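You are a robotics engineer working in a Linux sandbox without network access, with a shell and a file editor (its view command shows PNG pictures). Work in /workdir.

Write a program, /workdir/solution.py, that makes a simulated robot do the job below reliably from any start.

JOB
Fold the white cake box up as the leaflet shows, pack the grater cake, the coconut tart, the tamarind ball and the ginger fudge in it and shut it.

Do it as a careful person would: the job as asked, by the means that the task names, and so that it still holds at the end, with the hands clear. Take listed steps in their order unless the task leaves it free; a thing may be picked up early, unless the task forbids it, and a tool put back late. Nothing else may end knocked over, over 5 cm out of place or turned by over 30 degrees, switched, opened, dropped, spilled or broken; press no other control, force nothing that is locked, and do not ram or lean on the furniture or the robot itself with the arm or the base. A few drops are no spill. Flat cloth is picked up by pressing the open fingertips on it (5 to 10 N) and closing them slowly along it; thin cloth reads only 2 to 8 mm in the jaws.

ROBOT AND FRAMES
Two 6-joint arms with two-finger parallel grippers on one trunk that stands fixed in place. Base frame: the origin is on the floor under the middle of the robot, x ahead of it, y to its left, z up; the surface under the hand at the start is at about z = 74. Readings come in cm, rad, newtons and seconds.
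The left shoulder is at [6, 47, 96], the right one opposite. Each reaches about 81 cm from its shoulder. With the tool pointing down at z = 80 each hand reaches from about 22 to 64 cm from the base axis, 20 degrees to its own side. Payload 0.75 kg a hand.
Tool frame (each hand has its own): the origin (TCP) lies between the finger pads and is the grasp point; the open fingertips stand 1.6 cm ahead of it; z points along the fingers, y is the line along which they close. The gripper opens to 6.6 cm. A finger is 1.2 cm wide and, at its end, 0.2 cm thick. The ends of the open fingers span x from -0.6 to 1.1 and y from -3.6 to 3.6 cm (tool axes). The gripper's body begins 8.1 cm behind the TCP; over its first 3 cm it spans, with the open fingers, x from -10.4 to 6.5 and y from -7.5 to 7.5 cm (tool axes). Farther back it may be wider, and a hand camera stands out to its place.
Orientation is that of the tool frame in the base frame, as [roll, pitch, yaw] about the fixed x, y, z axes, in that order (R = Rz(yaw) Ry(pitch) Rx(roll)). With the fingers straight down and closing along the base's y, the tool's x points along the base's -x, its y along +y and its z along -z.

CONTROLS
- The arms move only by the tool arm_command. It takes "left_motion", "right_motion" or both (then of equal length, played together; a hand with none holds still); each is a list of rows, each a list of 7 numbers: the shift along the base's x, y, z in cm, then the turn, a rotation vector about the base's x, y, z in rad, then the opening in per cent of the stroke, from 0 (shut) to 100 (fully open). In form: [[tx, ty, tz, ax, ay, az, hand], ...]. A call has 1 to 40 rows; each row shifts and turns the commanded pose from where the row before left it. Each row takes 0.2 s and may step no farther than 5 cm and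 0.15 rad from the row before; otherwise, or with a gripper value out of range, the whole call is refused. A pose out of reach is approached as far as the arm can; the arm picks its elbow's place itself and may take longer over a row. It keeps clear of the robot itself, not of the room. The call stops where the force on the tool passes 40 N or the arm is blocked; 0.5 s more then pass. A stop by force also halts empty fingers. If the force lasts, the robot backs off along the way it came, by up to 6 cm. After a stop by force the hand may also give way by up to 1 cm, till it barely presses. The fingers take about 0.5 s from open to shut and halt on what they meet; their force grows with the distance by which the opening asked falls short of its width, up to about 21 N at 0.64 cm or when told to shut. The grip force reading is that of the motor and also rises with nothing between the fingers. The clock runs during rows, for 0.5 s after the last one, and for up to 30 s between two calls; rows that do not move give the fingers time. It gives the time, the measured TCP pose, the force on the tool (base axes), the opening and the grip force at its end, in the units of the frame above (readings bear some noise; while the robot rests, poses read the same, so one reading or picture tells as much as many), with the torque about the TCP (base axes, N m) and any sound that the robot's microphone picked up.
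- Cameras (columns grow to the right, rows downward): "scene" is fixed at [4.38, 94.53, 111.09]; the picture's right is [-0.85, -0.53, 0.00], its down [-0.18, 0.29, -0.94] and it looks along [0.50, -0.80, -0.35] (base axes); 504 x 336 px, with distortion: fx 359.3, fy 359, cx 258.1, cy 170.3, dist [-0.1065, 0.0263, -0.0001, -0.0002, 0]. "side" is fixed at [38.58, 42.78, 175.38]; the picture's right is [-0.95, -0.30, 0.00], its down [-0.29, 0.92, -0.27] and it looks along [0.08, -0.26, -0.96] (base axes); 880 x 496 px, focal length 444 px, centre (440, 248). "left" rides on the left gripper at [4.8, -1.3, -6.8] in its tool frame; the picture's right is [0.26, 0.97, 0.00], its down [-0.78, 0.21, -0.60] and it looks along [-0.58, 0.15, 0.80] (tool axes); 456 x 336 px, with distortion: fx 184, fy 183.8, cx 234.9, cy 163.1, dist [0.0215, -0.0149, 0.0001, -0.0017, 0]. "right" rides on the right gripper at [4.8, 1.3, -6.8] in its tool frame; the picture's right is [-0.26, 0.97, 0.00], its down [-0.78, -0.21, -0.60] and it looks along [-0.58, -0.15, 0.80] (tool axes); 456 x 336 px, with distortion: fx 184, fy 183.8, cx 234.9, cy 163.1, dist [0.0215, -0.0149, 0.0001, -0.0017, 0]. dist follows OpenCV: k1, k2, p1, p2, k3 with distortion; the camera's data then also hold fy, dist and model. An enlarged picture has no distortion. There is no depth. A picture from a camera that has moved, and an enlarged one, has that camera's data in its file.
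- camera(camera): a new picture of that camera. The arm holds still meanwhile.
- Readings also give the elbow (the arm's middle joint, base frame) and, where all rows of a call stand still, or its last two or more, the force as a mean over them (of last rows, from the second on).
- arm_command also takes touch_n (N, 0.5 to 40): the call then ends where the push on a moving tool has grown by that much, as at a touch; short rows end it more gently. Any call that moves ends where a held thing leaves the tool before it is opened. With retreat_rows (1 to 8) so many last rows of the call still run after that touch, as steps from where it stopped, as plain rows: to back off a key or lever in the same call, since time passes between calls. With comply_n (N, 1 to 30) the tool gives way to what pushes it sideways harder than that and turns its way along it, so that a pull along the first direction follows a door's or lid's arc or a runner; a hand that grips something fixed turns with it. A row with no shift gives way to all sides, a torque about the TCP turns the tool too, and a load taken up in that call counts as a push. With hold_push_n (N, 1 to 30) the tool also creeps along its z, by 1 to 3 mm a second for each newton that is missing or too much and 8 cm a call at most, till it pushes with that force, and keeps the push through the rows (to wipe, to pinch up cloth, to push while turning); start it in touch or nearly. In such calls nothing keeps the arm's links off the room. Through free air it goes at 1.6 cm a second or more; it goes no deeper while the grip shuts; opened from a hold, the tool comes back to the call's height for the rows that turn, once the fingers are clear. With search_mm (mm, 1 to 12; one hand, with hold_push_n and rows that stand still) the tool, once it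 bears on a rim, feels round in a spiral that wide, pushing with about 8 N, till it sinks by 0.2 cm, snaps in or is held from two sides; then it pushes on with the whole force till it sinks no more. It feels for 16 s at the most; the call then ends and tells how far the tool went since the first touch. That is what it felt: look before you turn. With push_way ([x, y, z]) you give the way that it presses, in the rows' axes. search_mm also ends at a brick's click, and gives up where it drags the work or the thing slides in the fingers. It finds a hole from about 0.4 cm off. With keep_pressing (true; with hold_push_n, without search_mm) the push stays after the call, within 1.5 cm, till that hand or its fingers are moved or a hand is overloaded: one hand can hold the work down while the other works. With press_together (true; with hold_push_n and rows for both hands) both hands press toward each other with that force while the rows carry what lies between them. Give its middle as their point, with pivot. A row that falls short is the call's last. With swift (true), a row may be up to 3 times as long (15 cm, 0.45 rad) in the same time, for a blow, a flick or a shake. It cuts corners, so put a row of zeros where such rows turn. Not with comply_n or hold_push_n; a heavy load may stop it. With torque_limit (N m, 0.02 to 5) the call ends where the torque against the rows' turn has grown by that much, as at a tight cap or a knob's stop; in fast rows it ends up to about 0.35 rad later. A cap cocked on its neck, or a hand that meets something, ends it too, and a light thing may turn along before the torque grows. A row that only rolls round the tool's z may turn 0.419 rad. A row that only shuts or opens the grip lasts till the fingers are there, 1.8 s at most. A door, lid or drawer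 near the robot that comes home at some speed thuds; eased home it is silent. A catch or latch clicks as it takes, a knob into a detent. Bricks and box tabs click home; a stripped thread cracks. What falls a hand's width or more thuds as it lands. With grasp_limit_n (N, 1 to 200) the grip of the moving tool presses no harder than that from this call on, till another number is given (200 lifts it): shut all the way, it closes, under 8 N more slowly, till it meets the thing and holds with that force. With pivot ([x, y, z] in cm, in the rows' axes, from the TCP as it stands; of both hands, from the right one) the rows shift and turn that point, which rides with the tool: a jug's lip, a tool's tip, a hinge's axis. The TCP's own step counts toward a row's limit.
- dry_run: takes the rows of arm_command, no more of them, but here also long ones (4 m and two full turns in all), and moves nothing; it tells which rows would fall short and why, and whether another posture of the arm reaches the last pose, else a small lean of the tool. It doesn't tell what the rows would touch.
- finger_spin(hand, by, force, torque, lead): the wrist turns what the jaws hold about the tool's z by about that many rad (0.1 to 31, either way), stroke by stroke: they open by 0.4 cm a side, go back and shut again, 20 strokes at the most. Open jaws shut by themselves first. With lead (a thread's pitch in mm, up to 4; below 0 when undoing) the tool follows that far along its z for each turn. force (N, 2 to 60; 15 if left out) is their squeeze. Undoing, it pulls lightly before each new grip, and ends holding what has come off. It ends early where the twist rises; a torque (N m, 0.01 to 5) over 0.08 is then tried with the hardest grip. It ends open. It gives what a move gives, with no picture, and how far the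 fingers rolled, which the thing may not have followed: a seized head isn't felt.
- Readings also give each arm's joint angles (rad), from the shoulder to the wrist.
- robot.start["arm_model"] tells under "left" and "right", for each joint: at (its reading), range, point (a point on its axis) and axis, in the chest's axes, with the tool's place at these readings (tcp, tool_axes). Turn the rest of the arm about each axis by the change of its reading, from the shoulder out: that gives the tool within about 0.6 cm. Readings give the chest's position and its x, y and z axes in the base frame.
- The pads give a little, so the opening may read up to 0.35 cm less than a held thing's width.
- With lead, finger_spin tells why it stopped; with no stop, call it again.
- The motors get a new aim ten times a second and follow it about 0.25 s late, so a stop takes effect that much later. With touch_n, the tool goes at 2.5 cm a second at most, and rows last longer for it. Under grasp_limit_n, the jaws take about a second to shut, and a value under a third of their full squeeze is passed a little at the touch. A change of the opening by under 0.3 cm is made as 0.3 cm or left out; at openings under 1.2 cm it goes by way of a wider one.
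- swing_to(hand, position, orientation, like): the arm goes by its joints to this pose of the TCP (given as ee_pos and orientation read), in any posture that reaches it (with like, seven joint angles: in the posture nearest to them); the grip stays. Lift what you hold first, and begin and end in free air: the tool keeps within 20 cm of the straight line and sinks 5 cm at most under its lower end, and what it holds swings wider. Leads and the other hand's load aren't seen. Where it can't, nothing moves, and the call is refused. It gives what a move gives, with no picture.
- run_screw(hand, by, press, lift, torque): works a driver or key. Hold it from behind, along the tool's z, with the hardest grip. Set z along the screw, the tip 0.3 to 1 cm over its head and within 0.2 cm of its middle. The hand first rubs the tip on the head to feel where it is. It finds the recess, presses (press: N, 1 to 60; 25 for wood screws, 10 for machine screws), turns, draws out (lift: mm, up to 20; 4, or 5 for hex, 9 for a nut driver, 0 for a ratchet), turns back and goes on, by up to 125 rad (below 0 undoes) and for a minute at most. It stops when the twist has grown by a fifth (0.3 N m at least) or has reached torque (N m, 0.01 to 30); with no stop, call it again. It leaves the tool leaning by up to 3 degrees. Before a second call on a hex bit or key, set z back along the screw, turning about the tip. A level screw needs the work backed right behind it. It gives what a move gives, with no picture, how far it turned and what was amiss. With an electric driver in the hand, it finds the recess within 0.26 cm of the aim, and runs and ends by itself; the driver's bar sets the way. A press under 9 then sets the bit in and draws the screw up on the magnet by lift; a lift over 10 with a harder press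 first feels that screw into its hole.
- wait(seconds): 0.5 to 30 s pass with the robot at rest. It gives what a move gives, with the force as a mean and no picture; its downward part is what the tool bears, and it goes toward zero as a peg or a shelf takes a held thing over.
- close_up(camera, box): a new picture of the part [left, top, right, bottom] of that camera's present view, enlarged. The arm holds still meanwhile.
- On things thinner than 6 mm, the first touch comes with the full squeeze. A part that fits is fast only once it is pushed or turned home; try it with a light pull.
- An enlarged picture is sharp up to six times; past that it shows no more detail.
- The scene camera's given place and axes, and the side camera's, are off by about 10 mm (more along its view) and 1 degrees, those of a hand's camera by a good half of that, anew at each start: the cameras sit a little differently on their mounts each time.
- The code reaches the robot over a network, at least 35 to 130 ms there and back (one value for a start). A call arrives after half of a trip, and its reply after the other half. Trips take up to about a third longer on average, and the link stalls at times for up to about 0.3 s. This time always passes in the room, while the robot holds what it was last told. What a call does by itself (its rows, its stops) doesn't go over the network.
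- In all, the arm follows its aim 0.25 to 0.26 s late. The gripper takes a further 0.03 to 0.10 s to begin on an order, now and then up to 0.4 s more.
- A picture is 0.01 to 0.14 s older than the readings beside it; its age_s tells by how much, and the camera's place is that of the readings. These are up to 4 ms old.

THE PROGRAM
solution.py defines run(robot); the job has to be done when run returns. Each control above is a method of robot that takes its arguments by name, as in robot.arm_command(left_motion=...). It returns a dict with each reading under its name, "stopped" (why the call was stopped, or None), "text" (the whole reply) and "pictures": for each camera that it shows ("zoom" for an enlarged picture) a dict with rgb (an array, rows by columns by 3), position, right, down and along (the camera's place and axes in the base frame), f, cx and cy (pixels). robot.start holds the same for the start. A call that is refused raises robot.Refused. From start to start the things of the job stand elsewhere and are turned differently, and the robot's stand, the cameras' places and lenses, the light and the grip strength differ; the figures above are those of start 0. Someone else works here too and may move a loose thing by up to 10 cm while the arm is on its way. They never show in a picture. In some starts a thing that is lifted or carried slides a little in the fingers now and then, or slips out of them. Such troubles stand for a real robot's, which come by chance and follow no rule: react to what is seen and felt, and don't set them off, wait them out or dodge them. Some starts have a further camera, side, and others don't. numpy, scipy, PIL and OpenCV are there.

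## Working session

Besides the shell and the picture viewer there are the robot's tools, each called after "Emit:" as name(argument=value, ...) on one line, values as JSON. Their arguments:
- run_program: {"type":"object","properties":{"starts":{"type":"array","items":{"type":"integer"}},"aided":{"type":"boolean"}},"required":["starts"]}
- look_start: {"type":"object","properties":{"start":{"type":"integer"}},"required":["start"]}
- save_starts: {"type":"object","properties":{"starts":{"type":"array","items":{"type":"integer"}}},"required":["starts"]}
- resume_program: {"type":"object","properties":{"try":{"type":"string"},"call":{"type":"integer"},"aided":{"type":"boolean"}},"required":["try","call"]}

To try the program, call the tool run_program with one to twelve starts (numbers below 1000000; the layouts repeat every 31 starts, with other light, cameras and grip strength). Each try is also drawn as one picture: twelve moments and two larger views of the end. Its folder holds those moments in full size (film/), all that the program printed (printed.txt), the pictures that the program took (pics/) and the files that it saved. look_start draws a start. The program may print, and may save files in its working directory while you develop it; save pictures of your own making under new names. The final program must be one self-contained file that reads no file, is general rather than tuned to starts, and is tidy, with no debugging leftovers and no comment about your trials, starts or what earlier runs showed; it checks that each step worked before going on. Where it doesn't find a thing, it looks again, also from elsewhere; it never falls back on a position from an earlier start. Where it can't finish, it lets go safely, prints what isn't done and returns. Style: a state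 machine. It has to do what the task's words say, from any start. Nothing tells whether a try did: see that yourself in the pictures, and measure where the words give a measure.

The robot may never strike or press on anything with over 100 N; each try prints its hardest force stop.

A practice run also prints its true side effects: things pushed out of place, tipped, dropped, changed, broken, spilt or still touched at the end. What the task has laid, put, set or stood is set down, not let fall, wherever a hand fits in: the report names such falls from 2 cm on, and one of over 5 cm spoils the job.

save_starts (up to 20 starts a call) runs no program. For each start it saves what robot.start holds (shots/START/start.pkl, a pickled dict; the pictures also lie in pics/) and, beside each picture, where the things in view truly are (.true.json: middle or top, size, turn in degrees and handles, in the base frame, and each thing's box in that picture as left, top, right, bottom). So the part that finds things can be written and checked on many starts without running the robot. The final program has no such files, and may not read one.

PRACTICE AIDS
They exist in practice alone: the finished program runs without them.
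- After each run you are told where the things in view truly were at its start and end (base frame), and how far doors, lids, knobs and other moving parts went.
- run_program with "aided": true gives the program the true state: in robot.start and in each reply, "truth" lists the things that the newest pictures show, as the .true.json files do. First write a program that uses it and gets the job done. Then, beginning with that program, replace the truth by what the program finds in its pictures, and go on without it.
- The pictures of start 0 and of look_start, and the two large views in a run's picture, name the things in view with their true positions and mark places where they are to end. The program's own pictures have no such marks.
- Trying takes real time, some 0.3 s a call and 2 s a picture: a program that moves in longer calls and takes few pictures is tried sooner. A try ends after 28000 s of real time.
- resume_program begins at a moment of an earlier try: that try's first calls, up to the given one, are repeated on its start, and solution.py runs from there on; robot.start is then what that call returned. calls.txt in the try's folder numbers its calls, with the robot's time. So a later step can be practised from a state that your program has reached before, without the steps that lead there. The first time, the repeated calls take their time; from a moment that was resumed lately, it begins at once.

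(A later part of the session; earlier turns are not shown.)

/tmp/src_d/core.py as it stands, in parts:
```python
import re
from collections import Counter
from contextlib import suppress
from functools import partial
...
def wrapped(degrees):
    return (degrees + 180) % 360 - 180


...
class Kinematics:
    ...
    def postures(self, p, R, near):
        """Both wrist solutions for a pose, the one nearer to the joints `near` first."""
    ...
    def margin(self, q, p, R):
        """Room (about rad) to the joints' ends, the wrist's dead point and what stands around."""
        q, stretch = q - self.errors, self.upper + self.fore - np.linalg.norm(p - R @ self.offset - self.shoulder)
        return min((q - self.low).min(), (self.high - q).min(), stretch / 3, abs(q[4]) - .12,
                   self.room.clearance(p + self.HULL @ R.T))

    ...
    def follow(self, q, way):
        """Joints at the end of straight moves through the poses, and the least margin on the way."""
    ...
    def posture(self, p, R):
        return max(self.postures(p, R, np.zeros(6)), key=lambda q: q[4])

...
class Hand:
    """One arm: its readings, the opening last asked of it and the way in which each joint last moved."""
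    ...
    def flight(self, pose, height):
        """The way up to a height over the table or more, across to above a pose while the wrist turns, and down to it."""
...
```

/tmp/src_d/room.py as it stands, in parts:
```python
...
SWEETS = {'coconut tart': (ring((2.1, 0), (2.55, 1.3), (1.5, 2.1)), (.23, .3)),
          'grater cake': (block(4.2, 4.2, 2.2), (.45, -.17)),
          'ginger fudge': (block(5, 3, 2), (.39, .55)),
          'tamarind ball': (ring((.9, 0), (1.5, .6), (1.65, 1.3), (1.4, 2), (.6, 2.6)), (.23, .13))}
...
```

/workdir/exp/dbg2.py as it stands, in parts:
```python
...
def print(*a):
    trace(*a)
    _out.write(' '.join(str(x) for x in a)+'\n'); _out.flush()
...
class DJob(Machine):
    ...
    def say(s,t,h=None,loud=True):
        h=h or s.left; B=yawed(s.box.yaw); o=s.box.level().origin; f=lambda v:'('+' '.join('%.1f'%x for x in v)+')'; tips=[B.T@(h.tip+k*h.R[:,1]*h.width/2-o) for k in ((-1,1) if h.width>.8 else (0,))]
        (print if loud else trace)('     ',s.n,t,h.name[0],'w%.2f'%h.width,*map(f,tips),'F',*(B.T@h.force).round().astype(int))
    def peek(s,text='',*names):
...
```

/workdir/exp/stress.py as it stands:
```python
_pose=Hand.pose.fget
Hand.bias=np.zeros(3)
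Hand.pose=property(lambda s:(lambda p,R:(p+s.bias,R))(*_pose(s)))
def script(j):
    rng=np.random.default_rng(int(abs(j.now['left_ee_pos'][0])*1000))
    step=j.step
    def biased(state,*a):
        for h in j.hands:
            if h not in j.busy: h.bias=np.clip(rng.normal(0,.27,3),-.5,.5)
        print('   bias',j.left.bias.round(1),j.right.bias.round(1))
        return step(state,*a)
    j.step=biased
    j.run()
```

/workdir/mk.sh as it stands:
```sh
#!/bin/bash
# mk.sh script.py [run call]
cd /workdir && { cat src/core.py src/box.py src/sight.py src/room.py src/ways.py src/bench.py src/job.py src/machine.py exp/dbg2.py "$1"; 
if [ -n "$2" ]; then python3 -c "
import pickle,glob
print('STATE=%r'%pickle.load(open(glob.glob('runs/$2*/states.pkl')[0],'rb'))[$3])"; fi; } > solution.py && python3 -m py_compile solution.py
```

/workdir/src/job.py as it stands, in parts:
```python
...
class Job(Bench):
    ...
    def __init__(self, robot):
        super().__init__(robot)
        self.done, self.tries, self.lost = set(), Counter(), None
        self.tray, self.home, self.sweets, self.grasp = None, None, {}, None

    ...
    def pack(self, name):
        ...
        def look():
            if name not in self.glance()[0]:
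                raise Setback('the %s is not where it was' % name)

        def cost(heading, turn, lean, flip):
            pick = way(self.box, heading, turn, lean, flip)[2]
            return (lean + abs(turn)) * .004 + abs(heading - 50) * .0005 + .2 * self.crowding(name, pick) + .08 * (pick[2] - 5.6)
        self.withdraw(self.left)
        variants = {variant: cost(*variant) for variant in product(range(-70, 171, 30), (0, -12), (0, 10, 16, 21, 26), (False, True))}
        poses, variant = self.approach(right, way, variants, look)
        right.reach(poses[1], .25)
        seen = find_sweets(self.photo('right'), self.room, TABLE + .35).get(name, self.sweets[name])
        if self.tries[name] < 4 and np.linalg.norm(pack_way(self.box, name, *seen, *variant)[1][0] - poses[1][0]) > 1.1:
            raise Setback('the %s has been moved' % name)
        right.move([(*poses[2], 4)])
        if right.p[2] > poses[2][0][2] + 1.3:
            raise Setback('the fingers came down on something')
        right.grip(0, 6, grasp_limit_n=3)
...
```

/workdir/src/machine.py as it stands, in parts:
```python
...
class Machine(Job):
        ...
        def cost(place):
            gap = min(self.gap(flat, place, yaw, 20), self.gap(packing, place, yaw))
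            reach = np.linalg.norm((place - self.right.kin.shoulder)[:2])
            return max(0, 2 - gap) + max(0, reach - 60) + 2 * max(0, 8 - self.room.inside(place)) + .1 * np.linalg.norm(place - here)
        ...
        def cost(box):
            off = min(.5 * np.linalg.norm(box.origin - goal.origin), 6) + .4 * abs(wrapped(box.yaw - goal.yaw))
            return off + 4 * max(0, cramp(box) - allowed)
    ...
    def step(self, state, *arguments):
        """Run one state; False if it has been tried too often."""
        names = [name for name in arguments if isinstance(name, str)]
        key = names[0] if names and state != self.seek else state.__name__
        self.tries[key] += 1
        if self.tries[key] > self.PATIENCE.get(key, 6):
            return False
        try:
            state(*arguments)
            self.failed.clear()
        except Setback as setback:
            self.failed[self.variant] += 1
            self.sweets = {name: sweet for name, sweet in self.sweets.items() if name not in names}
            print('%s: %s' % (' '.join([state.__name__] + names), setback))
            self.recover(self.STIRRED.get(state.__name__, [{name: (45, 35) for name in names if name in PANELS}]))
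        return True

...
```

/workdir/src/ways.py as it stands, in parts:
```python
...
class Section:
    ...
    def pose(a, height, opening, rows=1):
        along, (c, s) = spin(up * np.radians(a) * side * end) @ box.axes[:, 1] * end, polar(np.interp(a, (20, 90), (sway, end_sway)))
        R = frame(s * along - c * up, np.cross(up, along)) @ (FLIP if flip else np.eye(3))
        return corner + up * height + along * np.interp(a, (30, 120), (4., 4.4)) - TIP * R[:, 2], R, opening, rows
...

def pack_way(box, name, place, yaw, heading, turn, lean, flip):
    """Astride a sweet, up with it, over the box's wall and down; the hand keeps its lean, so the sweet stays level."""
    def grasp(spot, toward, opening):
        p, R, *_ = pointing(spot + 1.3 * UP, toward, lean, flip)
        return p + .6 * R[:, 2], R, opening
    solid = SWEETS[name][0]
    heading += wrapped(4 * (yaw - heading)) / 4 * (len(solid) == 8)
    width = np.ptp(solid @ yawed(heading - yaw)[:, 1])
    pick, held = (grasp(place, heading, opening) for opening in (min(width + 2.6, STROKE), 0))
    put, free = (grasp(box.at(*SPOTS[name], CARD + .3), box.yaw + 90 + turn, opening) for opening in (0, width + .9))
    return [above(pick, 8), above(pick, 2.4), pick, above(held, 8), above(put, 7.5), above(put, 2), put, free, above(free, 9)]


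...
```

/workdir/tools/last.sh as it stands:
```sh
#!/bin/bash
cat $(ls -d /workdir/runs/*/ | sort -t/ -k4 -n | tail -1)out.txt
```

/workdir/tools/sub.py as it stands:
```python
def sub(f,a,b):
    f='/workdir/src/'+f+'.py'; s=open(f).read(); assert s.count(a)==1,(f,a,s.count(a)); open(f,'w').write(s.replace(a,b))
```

```bash
cd /workdir && grep -v bias runs/227_start3030/out.txt | awk '/raise_back/{p=1} p' | head -24 | cut -c1-150; sed -n '/^class Kinematics/,/^class Hand/p' src/core.py
```

```text
476 raise_back t708
   481 0.89 0.3s (38.3 11.0 -22) d[-0.  -0.2  0.1] 0
      l [0, 1] m0.28
   489 0.82 1.2s (38.3 11.0 -22) d[-0.  -0.2  0.1] 0 bwall=88/90 lid=33/29
   495 0.88 0.3s (37.9 10.4 -22) d[ 0.  -0.1  0. ] -0 bwall=35/? lid=10/?
495 carry t728
   500 0.91 0.3s (37.9 10.4 -22) d[-0.  -0.1  0. ] -0
      l [3, -10, 0] m0.26
   509 0.90 0.3s (34.9 8.1 -14) d[-0.  -0.2  0.1] -0 Rwing=98/?
509 pack grater cake t747
      see 512 fudge [ 0.2 -0.4] -6 ball [-0.  -0.3] 0 cake [ 0.1 -0.3] 0
  ! 513 right an: row 7 (row 7: joint 6 at its end (1 is at the shoulder); short by 0.2 cm and 0.07 rad)
  ! 514 right an: row 1 (row 1: joint 6 at its end (1 is at the shoulder); short by 1.3 cm and 0.105 rad)
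  ! 515 right an: row 1 (row 1: joint 6 at its end (1 is at the shoulder); short by 1.2 cm and 0.105 rad)
      r [50, 0, 26, 0] m-1.27
  ! 516 right an: row 1 (row 1: joint 6 at its end (1 is at the shoulder); short by 1.3 cm and 0.105 rad)
  ! 517 right an: row 1 (row 1: joint 6 at its end (1 is at the shoulder); short by 1.3 cm and 0.105 rad)
  ! 518 right an: row 1 (row 1: joint 6 at its end (1 is at the shoulder); short by 1.3 cm and 0.105 rad)
pack grater cake: the right hand did not get to its pose
   524 0.93 0.3s (34.9 8.2 -14) d[-0.  -0.1  0.1] -0 Rwing=98/103
524 seek grater cake t772
      see 527 cake [0.7 0.3] -4 ball [0.4 0.1] 0 tart [0.2 0.1] 0 fudge [0.2 0. ] -2
527 pack grater cake t775
      see 530 tart [0.4 0.2] 0 fudge [ 0.1 -0.3] -2 cake [ 0.1 -0.3] 0 ball [-0.  -0.3] 0
class Kinematics:
    """Closed-form model of one arm, used to choose postures that keep off the joints' ends."""
    JOINTS, AMPLE = [0, 1, 3, 4, 5, 6], .25
    FRICTION = np.array([.003, .0175, .009, .004, .005, .004])
    HULL = np.array([[0, 7.5, -8.1], [0, -7.5, -8.1], [0, 7.5, -11], [0, -7.5, -11], [-10.4, 2, -8.1],
                     [-10.4, -2, -8.1], [6.5, 2.5, -6.5], [6.5, -2.5, -6.5], [0, 0, -20]])

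    def __init__(self, model, chest, room):
        self.room, self.errors = room, np.zeros(6)
        self.at = np.array(model['at'])[self.JOINTS]
        self.low, self.high = np.array(model['range'])[self.JOINTS].T
        self.axes = np.array([unit(a) for a in np.array(model['axis'])[self.JOINTS]])
        self.points = np.array(model['point'])[self.JOINTS] + chest
        self.shoulder, elbow, wrist = self.points[[1, 2, 4]]
        u, _, v = np.linalg.svd(np.array(model['tool_axes']).T)
        self.tool = u @ v
        self.offset = self.tool.T @ (np.array(model['tcp']) + chest - wrist)
        self.upper, self.fore = np.linalg.norm(elbow - self.shoulder), np.linalg.norm(wrist - elbow)
        self.zero = self.arm_angles(wrist)
        self.wrist_axes = frame(self.axes[3], self.axes[4])
        self.straight = self.tool.T @ spin(self.axes[4] * self.at[4]) @ self.wrist_axes

    def arm_angles(self, wrist):
        d = wrist - self.shoulder
        n, a, b = np.linalg.norm(d), self.upper, self.fore
        lift = np.arccos(np.clip((a * a + n * n - b * b) / (2 * a * n), -1, 1))
        bend = np.arccos(np.clip((a * a + b * b - n * n) / (2 * a * b), -1, 1))
        return np.array([np.arctan2(d[1], d[0]) * self.axes[0, 2], -np.arcsin(d[2] / n) - lift, -bend])

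    def chain(self, q):
        """Axis and point of each joint at the angles q, and the turn and shift of the last link."""
        R, origin, joints = np.eye(3), np.zeros(3), []
        for axis, point, angle in zip(self.axes, self.points, q - self.at):
            joints.append((R @ axis, R @ point + origin))
            R = R @ spin(axis * angle)
            origin = joints[-1][1] - R @ point
        return joints, R, origin

    def orientation(self, q):
        return self.chain(q)[1] @ self.tool

    def displaced(self, q, change, p, R):
        """Where a pose that rides on the hand goes when the joints change from q."""
        (_, A, a), (_, B, b) = self.chain(q), self.chain(q + change)
        return B @ A.T @ (p - a) + b, B @ A.T @ R

    def command(self, q, p, R, sense):
        """The pose to ask for so that the tool truly rests at (p, R), given the joints' errors and friction."""
        lever = np.linalg.norm((p - R @ self.offset - self.shoulder)[:2]) / 45
        return self.displaced(q, self.FRICTION * [1, lever, 1, 1, 1, 1] * sense - self.errors, p, R)

    def postures(self, p, R, near):
        """Both wrist solutions for a pose, the one nearer to the joints `near` first."""
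        d = self.arm_angles(p - R @ self.offset) - self.zero
        A = spin(self.axes[0] * d[0]) @ spin(self.axes[1] * d[1]) @ spin(self.axes[2] * d[2])
        M = self.wrist_axes.T @ A.T @ R @ self.straight
        a, b, c = np.arctan2(M[1, 2], M[0, 2]), np.arccos(np.clip(M[2, 2], -1, 1)), np.arctan2(M[2, 1], -M[2, 0])
        found = []
        for w in ((a, b, c), (a + np.pi, -b, c + np.pi)):
            q = np.r_[self.at[:3] + d, self.at[3] + w[0], w[1], self.at[5] + w[2]]
            q[[3, 5]] += 2 * np.pi * np.round((near - q)[[3, 5]] / (2 * np.pi))
            found.append(q)
        return sorted(found, key=lambda q: np.abs(q - near).sum())

    def margin(self, q, p, R):
        """Room (about rad) to the joints' ends, the wrist's dead point and what stands around."""
        q, stretch = q - self.errors, self.upper + self.fore - np.linalg.norm(p - R @ self.offset - self.shoulder)
        return min((q - self.low).min(), (self.high - q).min(), stretch / 3, abs(q[4]) - .12,
                   self.room.clearance(p + self.HULL @ R.T))

    def drawn_in(self, p, R):
        """The place nearest to p, at its height, that the arm reaches with its elbow still bent."""
        d = p - R @ self.offset - self.shoulder
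        most = np.sqrt(max((self.upper + self.fore - 1.5) ** 2 - d[2] ** 2, 0))
        return p - max(0, 1 - most / np.linalg.norm(d[:2])) * d * [1, 1, 0]

    def follow(self, q, way):
        """Joints at the end of straight moves through the poses, and the least margin on the way."""
        worst = np.inf
        for (p, R, *_), (P, Q, *_) in zip([way[0]] + way[:-1], way):
            turn = rotvec(Q @ R.T)
            n = int(max(np.linalg.norm(P - p) / 5, np.linalg.norm(turn) / .2)) + 1
            for k in range(1, n + 1):
                pose = p + (P - p) * k / n, spin(turn * k / n) @ R
                q = self.postures(*pose, q)[0]
                worst = min(worst, self.margin(q, *pose))
        return q, worst

    def posture(self, p, R):
        return max(self.postures(p, R, np.zeros(6)), key=lambda q: q[4])

    def best(self, way, variants):
        """Of {variant: cost}, the one whose way(*variant) has most room for its cost, and that score."""
        best = -np.inf, None
        for variant in sorted(variants, key=variants.get):
            if self.AMPLE - variants[variant] > best[0]:
                poses = way(*variant)
                room = min(self.follow(self.posture(*poses[0][:2]), poses)[1], self.AMPLE)
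                best = max(best, (room - variants[variant], variant), key=lambda found: found[0])
        return best


class Hand:
```

```bash
cd /workdir && cat tools/off.py | head -20; cat > exp/s3.py <<'EOF'
def script(j):
    r=j.right
    print('q',r.q,'low',r.kin.low,'high',r.kin.high,r.p)
    fly=Hand.fly; mv=Hand.move
    def spy(s,pose,height):
        if s is r:
            way=s.flight(pose,height); print(' from',s.q,s.p,'goal',s.kin.posture(*pose[:2]),pose[0],'h',height)
            q=s.q
            for w in way:
                q=s.kin.postures(w[0],w[1],q)[0]; print('    ',q,w[0],round(s.kin.margin(q,*w[:2]),2))
            print('   follow',*s.kin.follow(s.q,way))
        fly(s,pose,height)
        if s is r: print(' got',s.q)
    Hand.fly=spy
    j.step(j.pack,'grater cake')
    j.step(j.seek,'grater cake')
EOF
./mk.sh exp/s3.py 227_start3030 509
```

```text
import pickle,numpy as np
exec(''.join(open('/workdir/src/%s.py'%n).read() for n in ('core','box','sight','room','ways','bench','job','machine')))
np.set_printoptions(precision=2,suppress=True,linewidth=200)
st=pickle.load(open('/workdir/shots/0/start.pkl','rb'))
room=Room()
KL,KR=(Kinematics(st['arm_model'][n],np.array(st['chest position']),room) for n in ('left','right'))
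UPB={k:90 for k in PANELS if 'side' in k or 'ear' in k or k in FRONT}
```

Emit:
resume_program(try="227_start3030", call=509)

```text
start 3030: the program ran to its end; ended at 776 s after 18 calls; force stops 0; side effects: sweet tray was pushed out of place; picture: runs/228_start3030/film.png
truly, at the start (base frame, cm): white cake box middle [39.2, 32.2, 74.1], turned -6.0 degrees; grater cake middle [45.0, 2.1, 75.5], turned -174.0 degrees; white cake box inside top [39.2, 32.3, 74.3], turned -6.0 degrees; coconut tart middle [37.0, 1.8, 75.4], turned -178.0 degrees; tamarind ball middle [45.3, -6.3, 75.7], turned -178.0 degrees; ginger fudge middle [37.3, -6.6, 75.4], turned -98.0 degrees; cooling tray middle [41.2, -2.3, 74.6], turned -178.0 degrees; white cake box front wall middle [38.0, 21.1, 74.1], turned to -0.0 degrees (shut 90.0, open 0.0); white cake box wall top middle [37.7, 18.3, 74.1], turned to -0.0 degrees (shut 90.0, open 0.0); white cake box inner wall middle [37.4, 15.6, 74.1], turned to 0.0 degrees (shut 90.0, open 0.0); white cake box left front ear middle [27.4, 22.1, 74.1], turned to -0.0 degrees (shut 90.0, open 0.0); white cake box left side middle [28.7, 33.3, 74.1], turned to 0.0 degrees (shut 90.0, open 0.0); white cake box right front ear middle [48.5, 19.8, 74.1], turned to -0.0 degrees (shut 90.0, open 0.0); white cake box right side middle [49.8, 31.0, 74.1], turned to 0.0 degrees (shut 90.0, open 0.0); white cake box back wall middle [40.4, 43.2, 74.1], turned to -0.0 degrees (shut 90.0, open 0.0); white cake box left back ear middle [29.9, 44.3, 74.1], turned to 0.0 degrees (shut 90.0, open 0.0)
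truly, at the end (base frame, cm): white cake box middle [34.9, 8.3, 74.1], turned -14.0 degrees; grater cake middle [45.9, -9.6, 75.5], turned -174.0 degrees; white cake box inside top [34.9, 8.5, 74.3], turned -14.0 degrees; coconut tart middle [37.9, -9.8, 75.4], turned -178.0 degrees; tamarind ball middle [46.2, -18.0, 75.7], turned -178.0 degrees; ginger fudge middle [38.2, -18.2, 75.4], turned -98.0 degrees; white cake box lid flap middle [40.7, 31.6, 90.2], turned to 57.8 degrees (shut 90.0, open 0.0); white cake box left lid wing middle [32.1, 27.1, 84.2], turned to 102.7 degrees (shut 90.0, open 0.0); white cake box lid middle [39.4, 26.3, 82.6], turned to 9.1 degrees (shut 90.0, open 0.0); white cake box right lid wing middle [46.2, 23.5, 84.2], turned to 102.6 degrees (shut 90.0, open 0.0); white cake box wall top middle [32.8, 0.2, 79.0], turned to 91.1 degrees (shut 90.0, open 0.0); white cake box front wall middle [32.7, -0.1, 76.6], turned to 89.4 degrees (shut 90.0, open 0.0); white cake box right front ear middle [37.9, -1.0, 76.6], turned to 89.6 degrees (shut 90.0, open 0.0); white cake box inner wall middle [32.9, 0.6, 76.6], turned to 88.1 degrees (shut 90.0, open 0.0); cooling tray middle [42.0, -13.9, 74.6], turned -178.0 degrees; white cake box left front ear middle [27.7, 1.5, 76.6], turned to 89.6 degrees (shut 90.0, open 0.0)
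truly, parts that move: white cake box front wall turns from 90 (shut) to 0 (open) degrees: -0 at the start, -4.8 to 90.7 on the way, 89.4 at the end; white cake box wall top turns from 90 (shut) to 0 (open) degrees: -0 at the start, -5.4 to 97.3 on the way, 91.1 at the end; white cake box inner wall turns from 90 (shut) to 0 (open) degrees: 0 at the start, -12.8 to 102.9 on the way, 88.1 at the end; white cake box left front ear turns from 90 (shut) to 0 (open) degrees: -0 at the start, -27.8 to 157.6 on the way, 89.6 at the end; white cake box left side turns from 90 (shut) to 0 (open) degrees: 0 at the start, 0 to 148.1 on the way, 89.5 at the end; white cake box right front ear turns from 90 (shut) to 0 (open) degrees: -0 at the start, -25.7 to 157.7 on the way, 89.6 at the end; white cake box right side turns from 90 (shut) to 0 (open) degrees: 0 at the start, 0 to 147.1 on the way, 89.3 at the end; white cake box back wall turns from 90 (shut) to 0 (open) degrees: -0 at the start, -2.8 to 90.5 on the way, 34.8 at the end
```

```bash
cd /workdir && tools/last.sh | grep -v '^  !' | cut -c1-170
```

```text
q [ 0.78  0.23  1.56 -0.03  1.37  0.8 ] low [-3.05 -1.82  0.03 -3.05 -1.83 -3.05] high [3.05 1.22 3.11 3.05 2.2  3.05] [ 36.01 -17.96  97.6 ]
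509 pack grater cake t747
 from [ 0.78  0.22  1.56 -0.03  1.37  0.8 ] [ 36.01 -17.99  97.69] goal [0.61 0.66 1.38 0.49 0.92 1.84] [46.18 -9.67 84.55] h 22.295907068979005
     [ 0.78  0.23  1.56 -0.03  1.37  0.8 ] [ 36.01 -17.99  97.69] 0.84
     [0.7  0.33 1.42 0.14 1.33 1.14] [ 39.4  -15.22  97.23] 0.88
     [0.64 0.43 1.31 0.3  1.28 1.54] [ 42.79 -12.44  96.76] 0.79
     [0.61 0.52 1.2  0.42 1.2  2.  ] [46.18 -9.67 96.3 ] 0.7
     [0.61 0.66 1.38 0.49 0.92 1.84] [46.18 -9.67 84.55] 0.57
   follow [0.61 0.66 1.38 0.49 0.92 1.84] 0.5653585018966899
 got [0.62 0.67 1.37 0.44 0.93 1.89]
      see 512 fudge [ 0.2 -0.3] -6 ball [-0.  -0.3] 0 cake [ 0.1 -0.3] 0
      r [50, 0, 26, 0] m-1.27
pack grater cake: the right hand did not get to its pose
 from [0.73 0.39 1.66 0.04 0.64 3.07] [ 44.65 -11.84  89.96] goal [0.77 0.23 1.59 0.   1.32 0.77] [ 36.  -18.   96.3] h 22.295907068979005
     [0.73 0.31 1.56 0.03 0.82 3.08] [ 44.65 -11.84  96.3 ] -0.02
     [0.73 0.29 1.56 0.03 0.92 2.69] [ 43.21 -12.87  96.3 ] 0.37
     [0.74 0.27 1.56 0.03 1.   2.3 ] [ 41.76 -13.9   96.3 ] 0.76
     [0.74 0.26 1.57 0.02 1.08 1.91] [ 40.32 -14.92  96.3 ] 0.95
     [0.75 0.25 1.58 0.01 1.17 1.53] [ 38.88 -15.95  96.3 ] 0.97
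     [0.76 0.24 1.58 0.01 1.24 1.15] [ 37.44 -16.97  96.3 ] 0.97
     [0.77 0.23 1.59 0.   1.32 0.77] [ 36.  -18.   96.3] 0.89
     [0.77 0.23 1.59 0.   1.32 0.77] [ 36.  -18.   96.3] 0.89
   follow [0.77 0.23 1.59 0.   1.32 0.77] -0.019753684318508657
 got [0.76 0.27 1.53 0.02 1.41 0.75]
   524 0.93 0.3s (34.9 8.2 -14)  fwall=90/? top=86/? inner=93/? bwall=34/? lid=11/? flap=60/? Lside=90/? Lfear=90/? Lbear=85/? Lwing=104/? Rside=90/? Rfear=90/? Rbear=88/
524 seek grater cake t772
 from [0.76 0.27 1.53 0.02 1.41 0.75] [ 35.97 -18.09  96.61] goal [ 0.94  0.3   1.4  -0.06  1.5   0.95] [ 32.42 -12.87  98.94] h 22.179407322809965
     [0.76 0.27 1.53 0.02 1.41 0.75] [ 35.97 -18.09  96.61] 0.8
     [ 0.94  0.3   1.4  -0.06  1.5   0.95] [ 32.42 -12.87  98.94] 0.71
     [ 0.94  0.3   1.4  -0.06  1.5   0.95] [ 32.42 -12.87  98.94] 0.71
   follow [ 0.94  0.3   1.4  -0.06  1.5   0.95] 0.7130503991941131
 got [ 0.94  0.31  1.38 -0.07  1.5   0.95]
      see 527 ball [0.3 0.1] 0 cake [0.6 0.2] 0 tart [0.2 0.1] 0 fudge [0.2 0.1] -2
END 527
```

```bash
cd /workdir && python3 - <<'EOF'
exec(open('tools/sub.py').read())
sub('ways','''def pack_way(box''','''def squared(name, yaw, heading):
    """The nearest heading at which the fingers meet a sweet's faces; a round one may be taken from any."""
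    return heading + wrapped(4 * (yaw - heading)) / 4 * (len(SWEETS[name][0]) == 8)


def pack_way(box''')
sub('ways','''    solid = SWEETS[name][0]
    heading += wrapped(4 * (yaw - heading)) / 4 * (len(solid) == 8)
    width = np.ptp(solid @ yawed''','''    heading = squared(name, yaw, heading)
    width = np.ptp(SWEETS[name][0] @ yawed''')
sub('job','''        variants = {variant: cost(*variant) for variant in product(range(-70, 171, 30), (0, -12), (0, 10, 16, 21, 26), (False, True))}
''','''        headings = {round(squared(name, self.sweets[name][1], heading), -1) for heading in range(-70, 171, 30)}
        variants = {variant: cost(*variant) for variant in product(headings, (0, -12), (0, 10, 16, 21, 26), (False, True))}
''')
sub('job','''        self.done, self.tries, self.lost = set(), Counter(), None
''','''        self.done, self.tries, self.failures, self.lost = set(), Counter(), defaultdict(Counter), None
''')
sub('machine','''            return False
        try:
''','''            return False
        self.failed = self.failures[key]
        try:
''')
sub('core','from collections import Counter','from collections import Counter, defaultdict') if 'from collections import Counter\n' in open('src/core.py').read() else print(open('src/core.py').read()[:400])
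EOF
for s in 3007 3031; do grep -v '^   bias' runs/227_start$s/trace.txt | grep -B9 '^raise_flap lid flap: stopped' | cut -c1-130; done
```

```text
438 16r l w6.59 (-0.1 30.6 8.2) (-0.2 36.7 5.7) F -5 -2 3
442 0.92 0.3s (38.1 10.8 -20) d[-0.4 -0.2  0. ] -0
443 2r l w6.59 (0.2 30.7 8.6) (0.1 36.8 6.0) F 13 6 -4
l [0, 0, 0, 1] m0.54
444 3r l w6.59 (-0.1 28.3 3.4) (-0.1 34.4 0.8) F 4 2 3
445 2r l w6.59 (-0.1 28.0 2.9) (-0.1 34.0 0.4) F 2 5 4
446 2r l w6.59 (0.1 27.9 3.1) (0.0 33.9 0.5) F -9 1 3
447 2r l w6.59 (-0.0 27.8 3.1) (0.0 33.9 0.5) F 12 11 -5
448 12r STOP l w4.40 (-0.1 29.3 3.1) (-0.0 33.4 1.4) F 1 0 2
raise_flap lid flap: stopped in row 4 (right hand): the force on the tool passed its limit at 40 N (the readings are from after th
bias [-0.1 -0.1  0. ] [-0.1 -0.2  0.5]
473 raise_flap lid flap t725
474 16r l w6.55 (-0.2 30.1 8.2) (-0.3 36.2 6.0) F -1 0 3
478 0.90 0.3s (37.7 11.3 -20) d[0.1 0.2 0. ] -0
479 2r l w6.55 (0.4 30.5 8.5) (0.3 36.6 6.2) F -3 -2 2
l [0, 0, 0, 1] m0.57
480 4r l w6.55 (-0.4 28.2 2.8) (-0.4 34.3 0.5) F 3 1 3
481 2r l w6.55 (0.2 27.6 2.9) (0.2 33.7 0.5) F -8 -3 3
482 12r STOP l w0.41 (-0.2 30.8 3.2) F -1 -1 1
raise_flap lid flap: stopped in row 12 (right hand): the force on the tool passed its limit at 40 N (the readings are from after t
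```

```bash
cd /workdir && grep -H "right hand): the force" runs/1[5-9]*/out.txt runs/2*/out.txt runs/2*/printed.txt 2>/dev/null | cut -c1-120 | grep -v 220_start3017 | tail; for s in 3007 3031; do grep -v '^   bias' runs/227_start$s/trace.txt | awk '/^raise_flap lid flap: stopped/{exit} {print}' | grep -E ' r w|^r \[|^[0-9]+ [a-z]+_' | tail -7 | cut -c1-110; done; grep -n "right_ft_force\|force" runs/227_start3007/calls.txt | head -2
```

```text
runs/169_start17/out.txt:raise_flap lid flap: stopped in row 11 (right hand): the force on the tool passed its limit at 
runs/169_start24/out.txt:raise_side left side: stopped in row 9 (right hand): the force on the tool passed its limit at 
runs/181_start25/out.txt:raise_flap lid flap: stopped in row 5 (right hand): the force on the tool passed its limit at 4
runs/209_start125/out.txt:raise_back: stopped in row 10 (right hand): the force on the tool passed its limit at 40 N (th
runs/216_start1024/out.txt:raise_flap lid flap: stopped in row 9 (right hand): the force on the tool passed its limit at
runs/227_start3007/out.txt:raise_flap lid flap: stopped in row 4 (right hand): the force on the tool passed its limit at
runs/227_start3031/out.txt:raise_flap lid flap: stopped in row 12 (right hand): the force on the tool passed its limit a
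407 12r r w0.00 (-0.0 -2.5 6.1) F -2 -7 2
412 2r r w0.00 (0.1 -1.6 7.4) F 1 1 -5
r [61, 28, 1] m0.29
413 4r r w0.00 (-0.1 -2.3 1.5) F 0 2 4
414 2r r w0.00 (-0.1 -1.8 1.6) F -3 -14 3
415 8rP r w0.00 (0.1 -1.3 0.4) F -4 -13 13
437 raise_flap lid flap t679
446 2r r w0.00 (-0.0 -2.2 6.7) F 3 16 -3
447 2r r w0.00 (-0.1 -2.0 7.1) F 0 0 -6
r [62, 28, 1] m0.29
448 4r r w0.00 (-0.1 -2.2 1.8) F 0 2 4
449 2r r w0.00 (0.0 -1.9 1.6) F -3 -15 3
450 8rP r w0.00 (0.3 -1.3 1.1) F -2 -12 13
473 raise_flap lid flap t725
```

```bash
cd /workdir && python3 - <<'EOF'
s=open('exp/dbg2.py').read()
s=s.replace("'F',*(B.T@h.force).round().astype(int))","'F',*(B.T@h.force).round().astype(int),*[x for g in s.busy if g is not h for x in ('|',g.name[0],f(B.T@(g.tip-o)),*(B.T@g.force).round().astype(int))])")
open('exp/dbg2.py','w').write(s)
EOF
head -12 src/core.py; ./mk.sh exp/stress.py
```

```text
import re
from collections import Counter, defaultdict
from contextlib import suppress
from functools import partial
from itertools import combinations, product

import numpy as np
import cv2
from scipy.linalg import block_diag
from scipy.spatial.transform import Rotation

TABLE = 74.0
```

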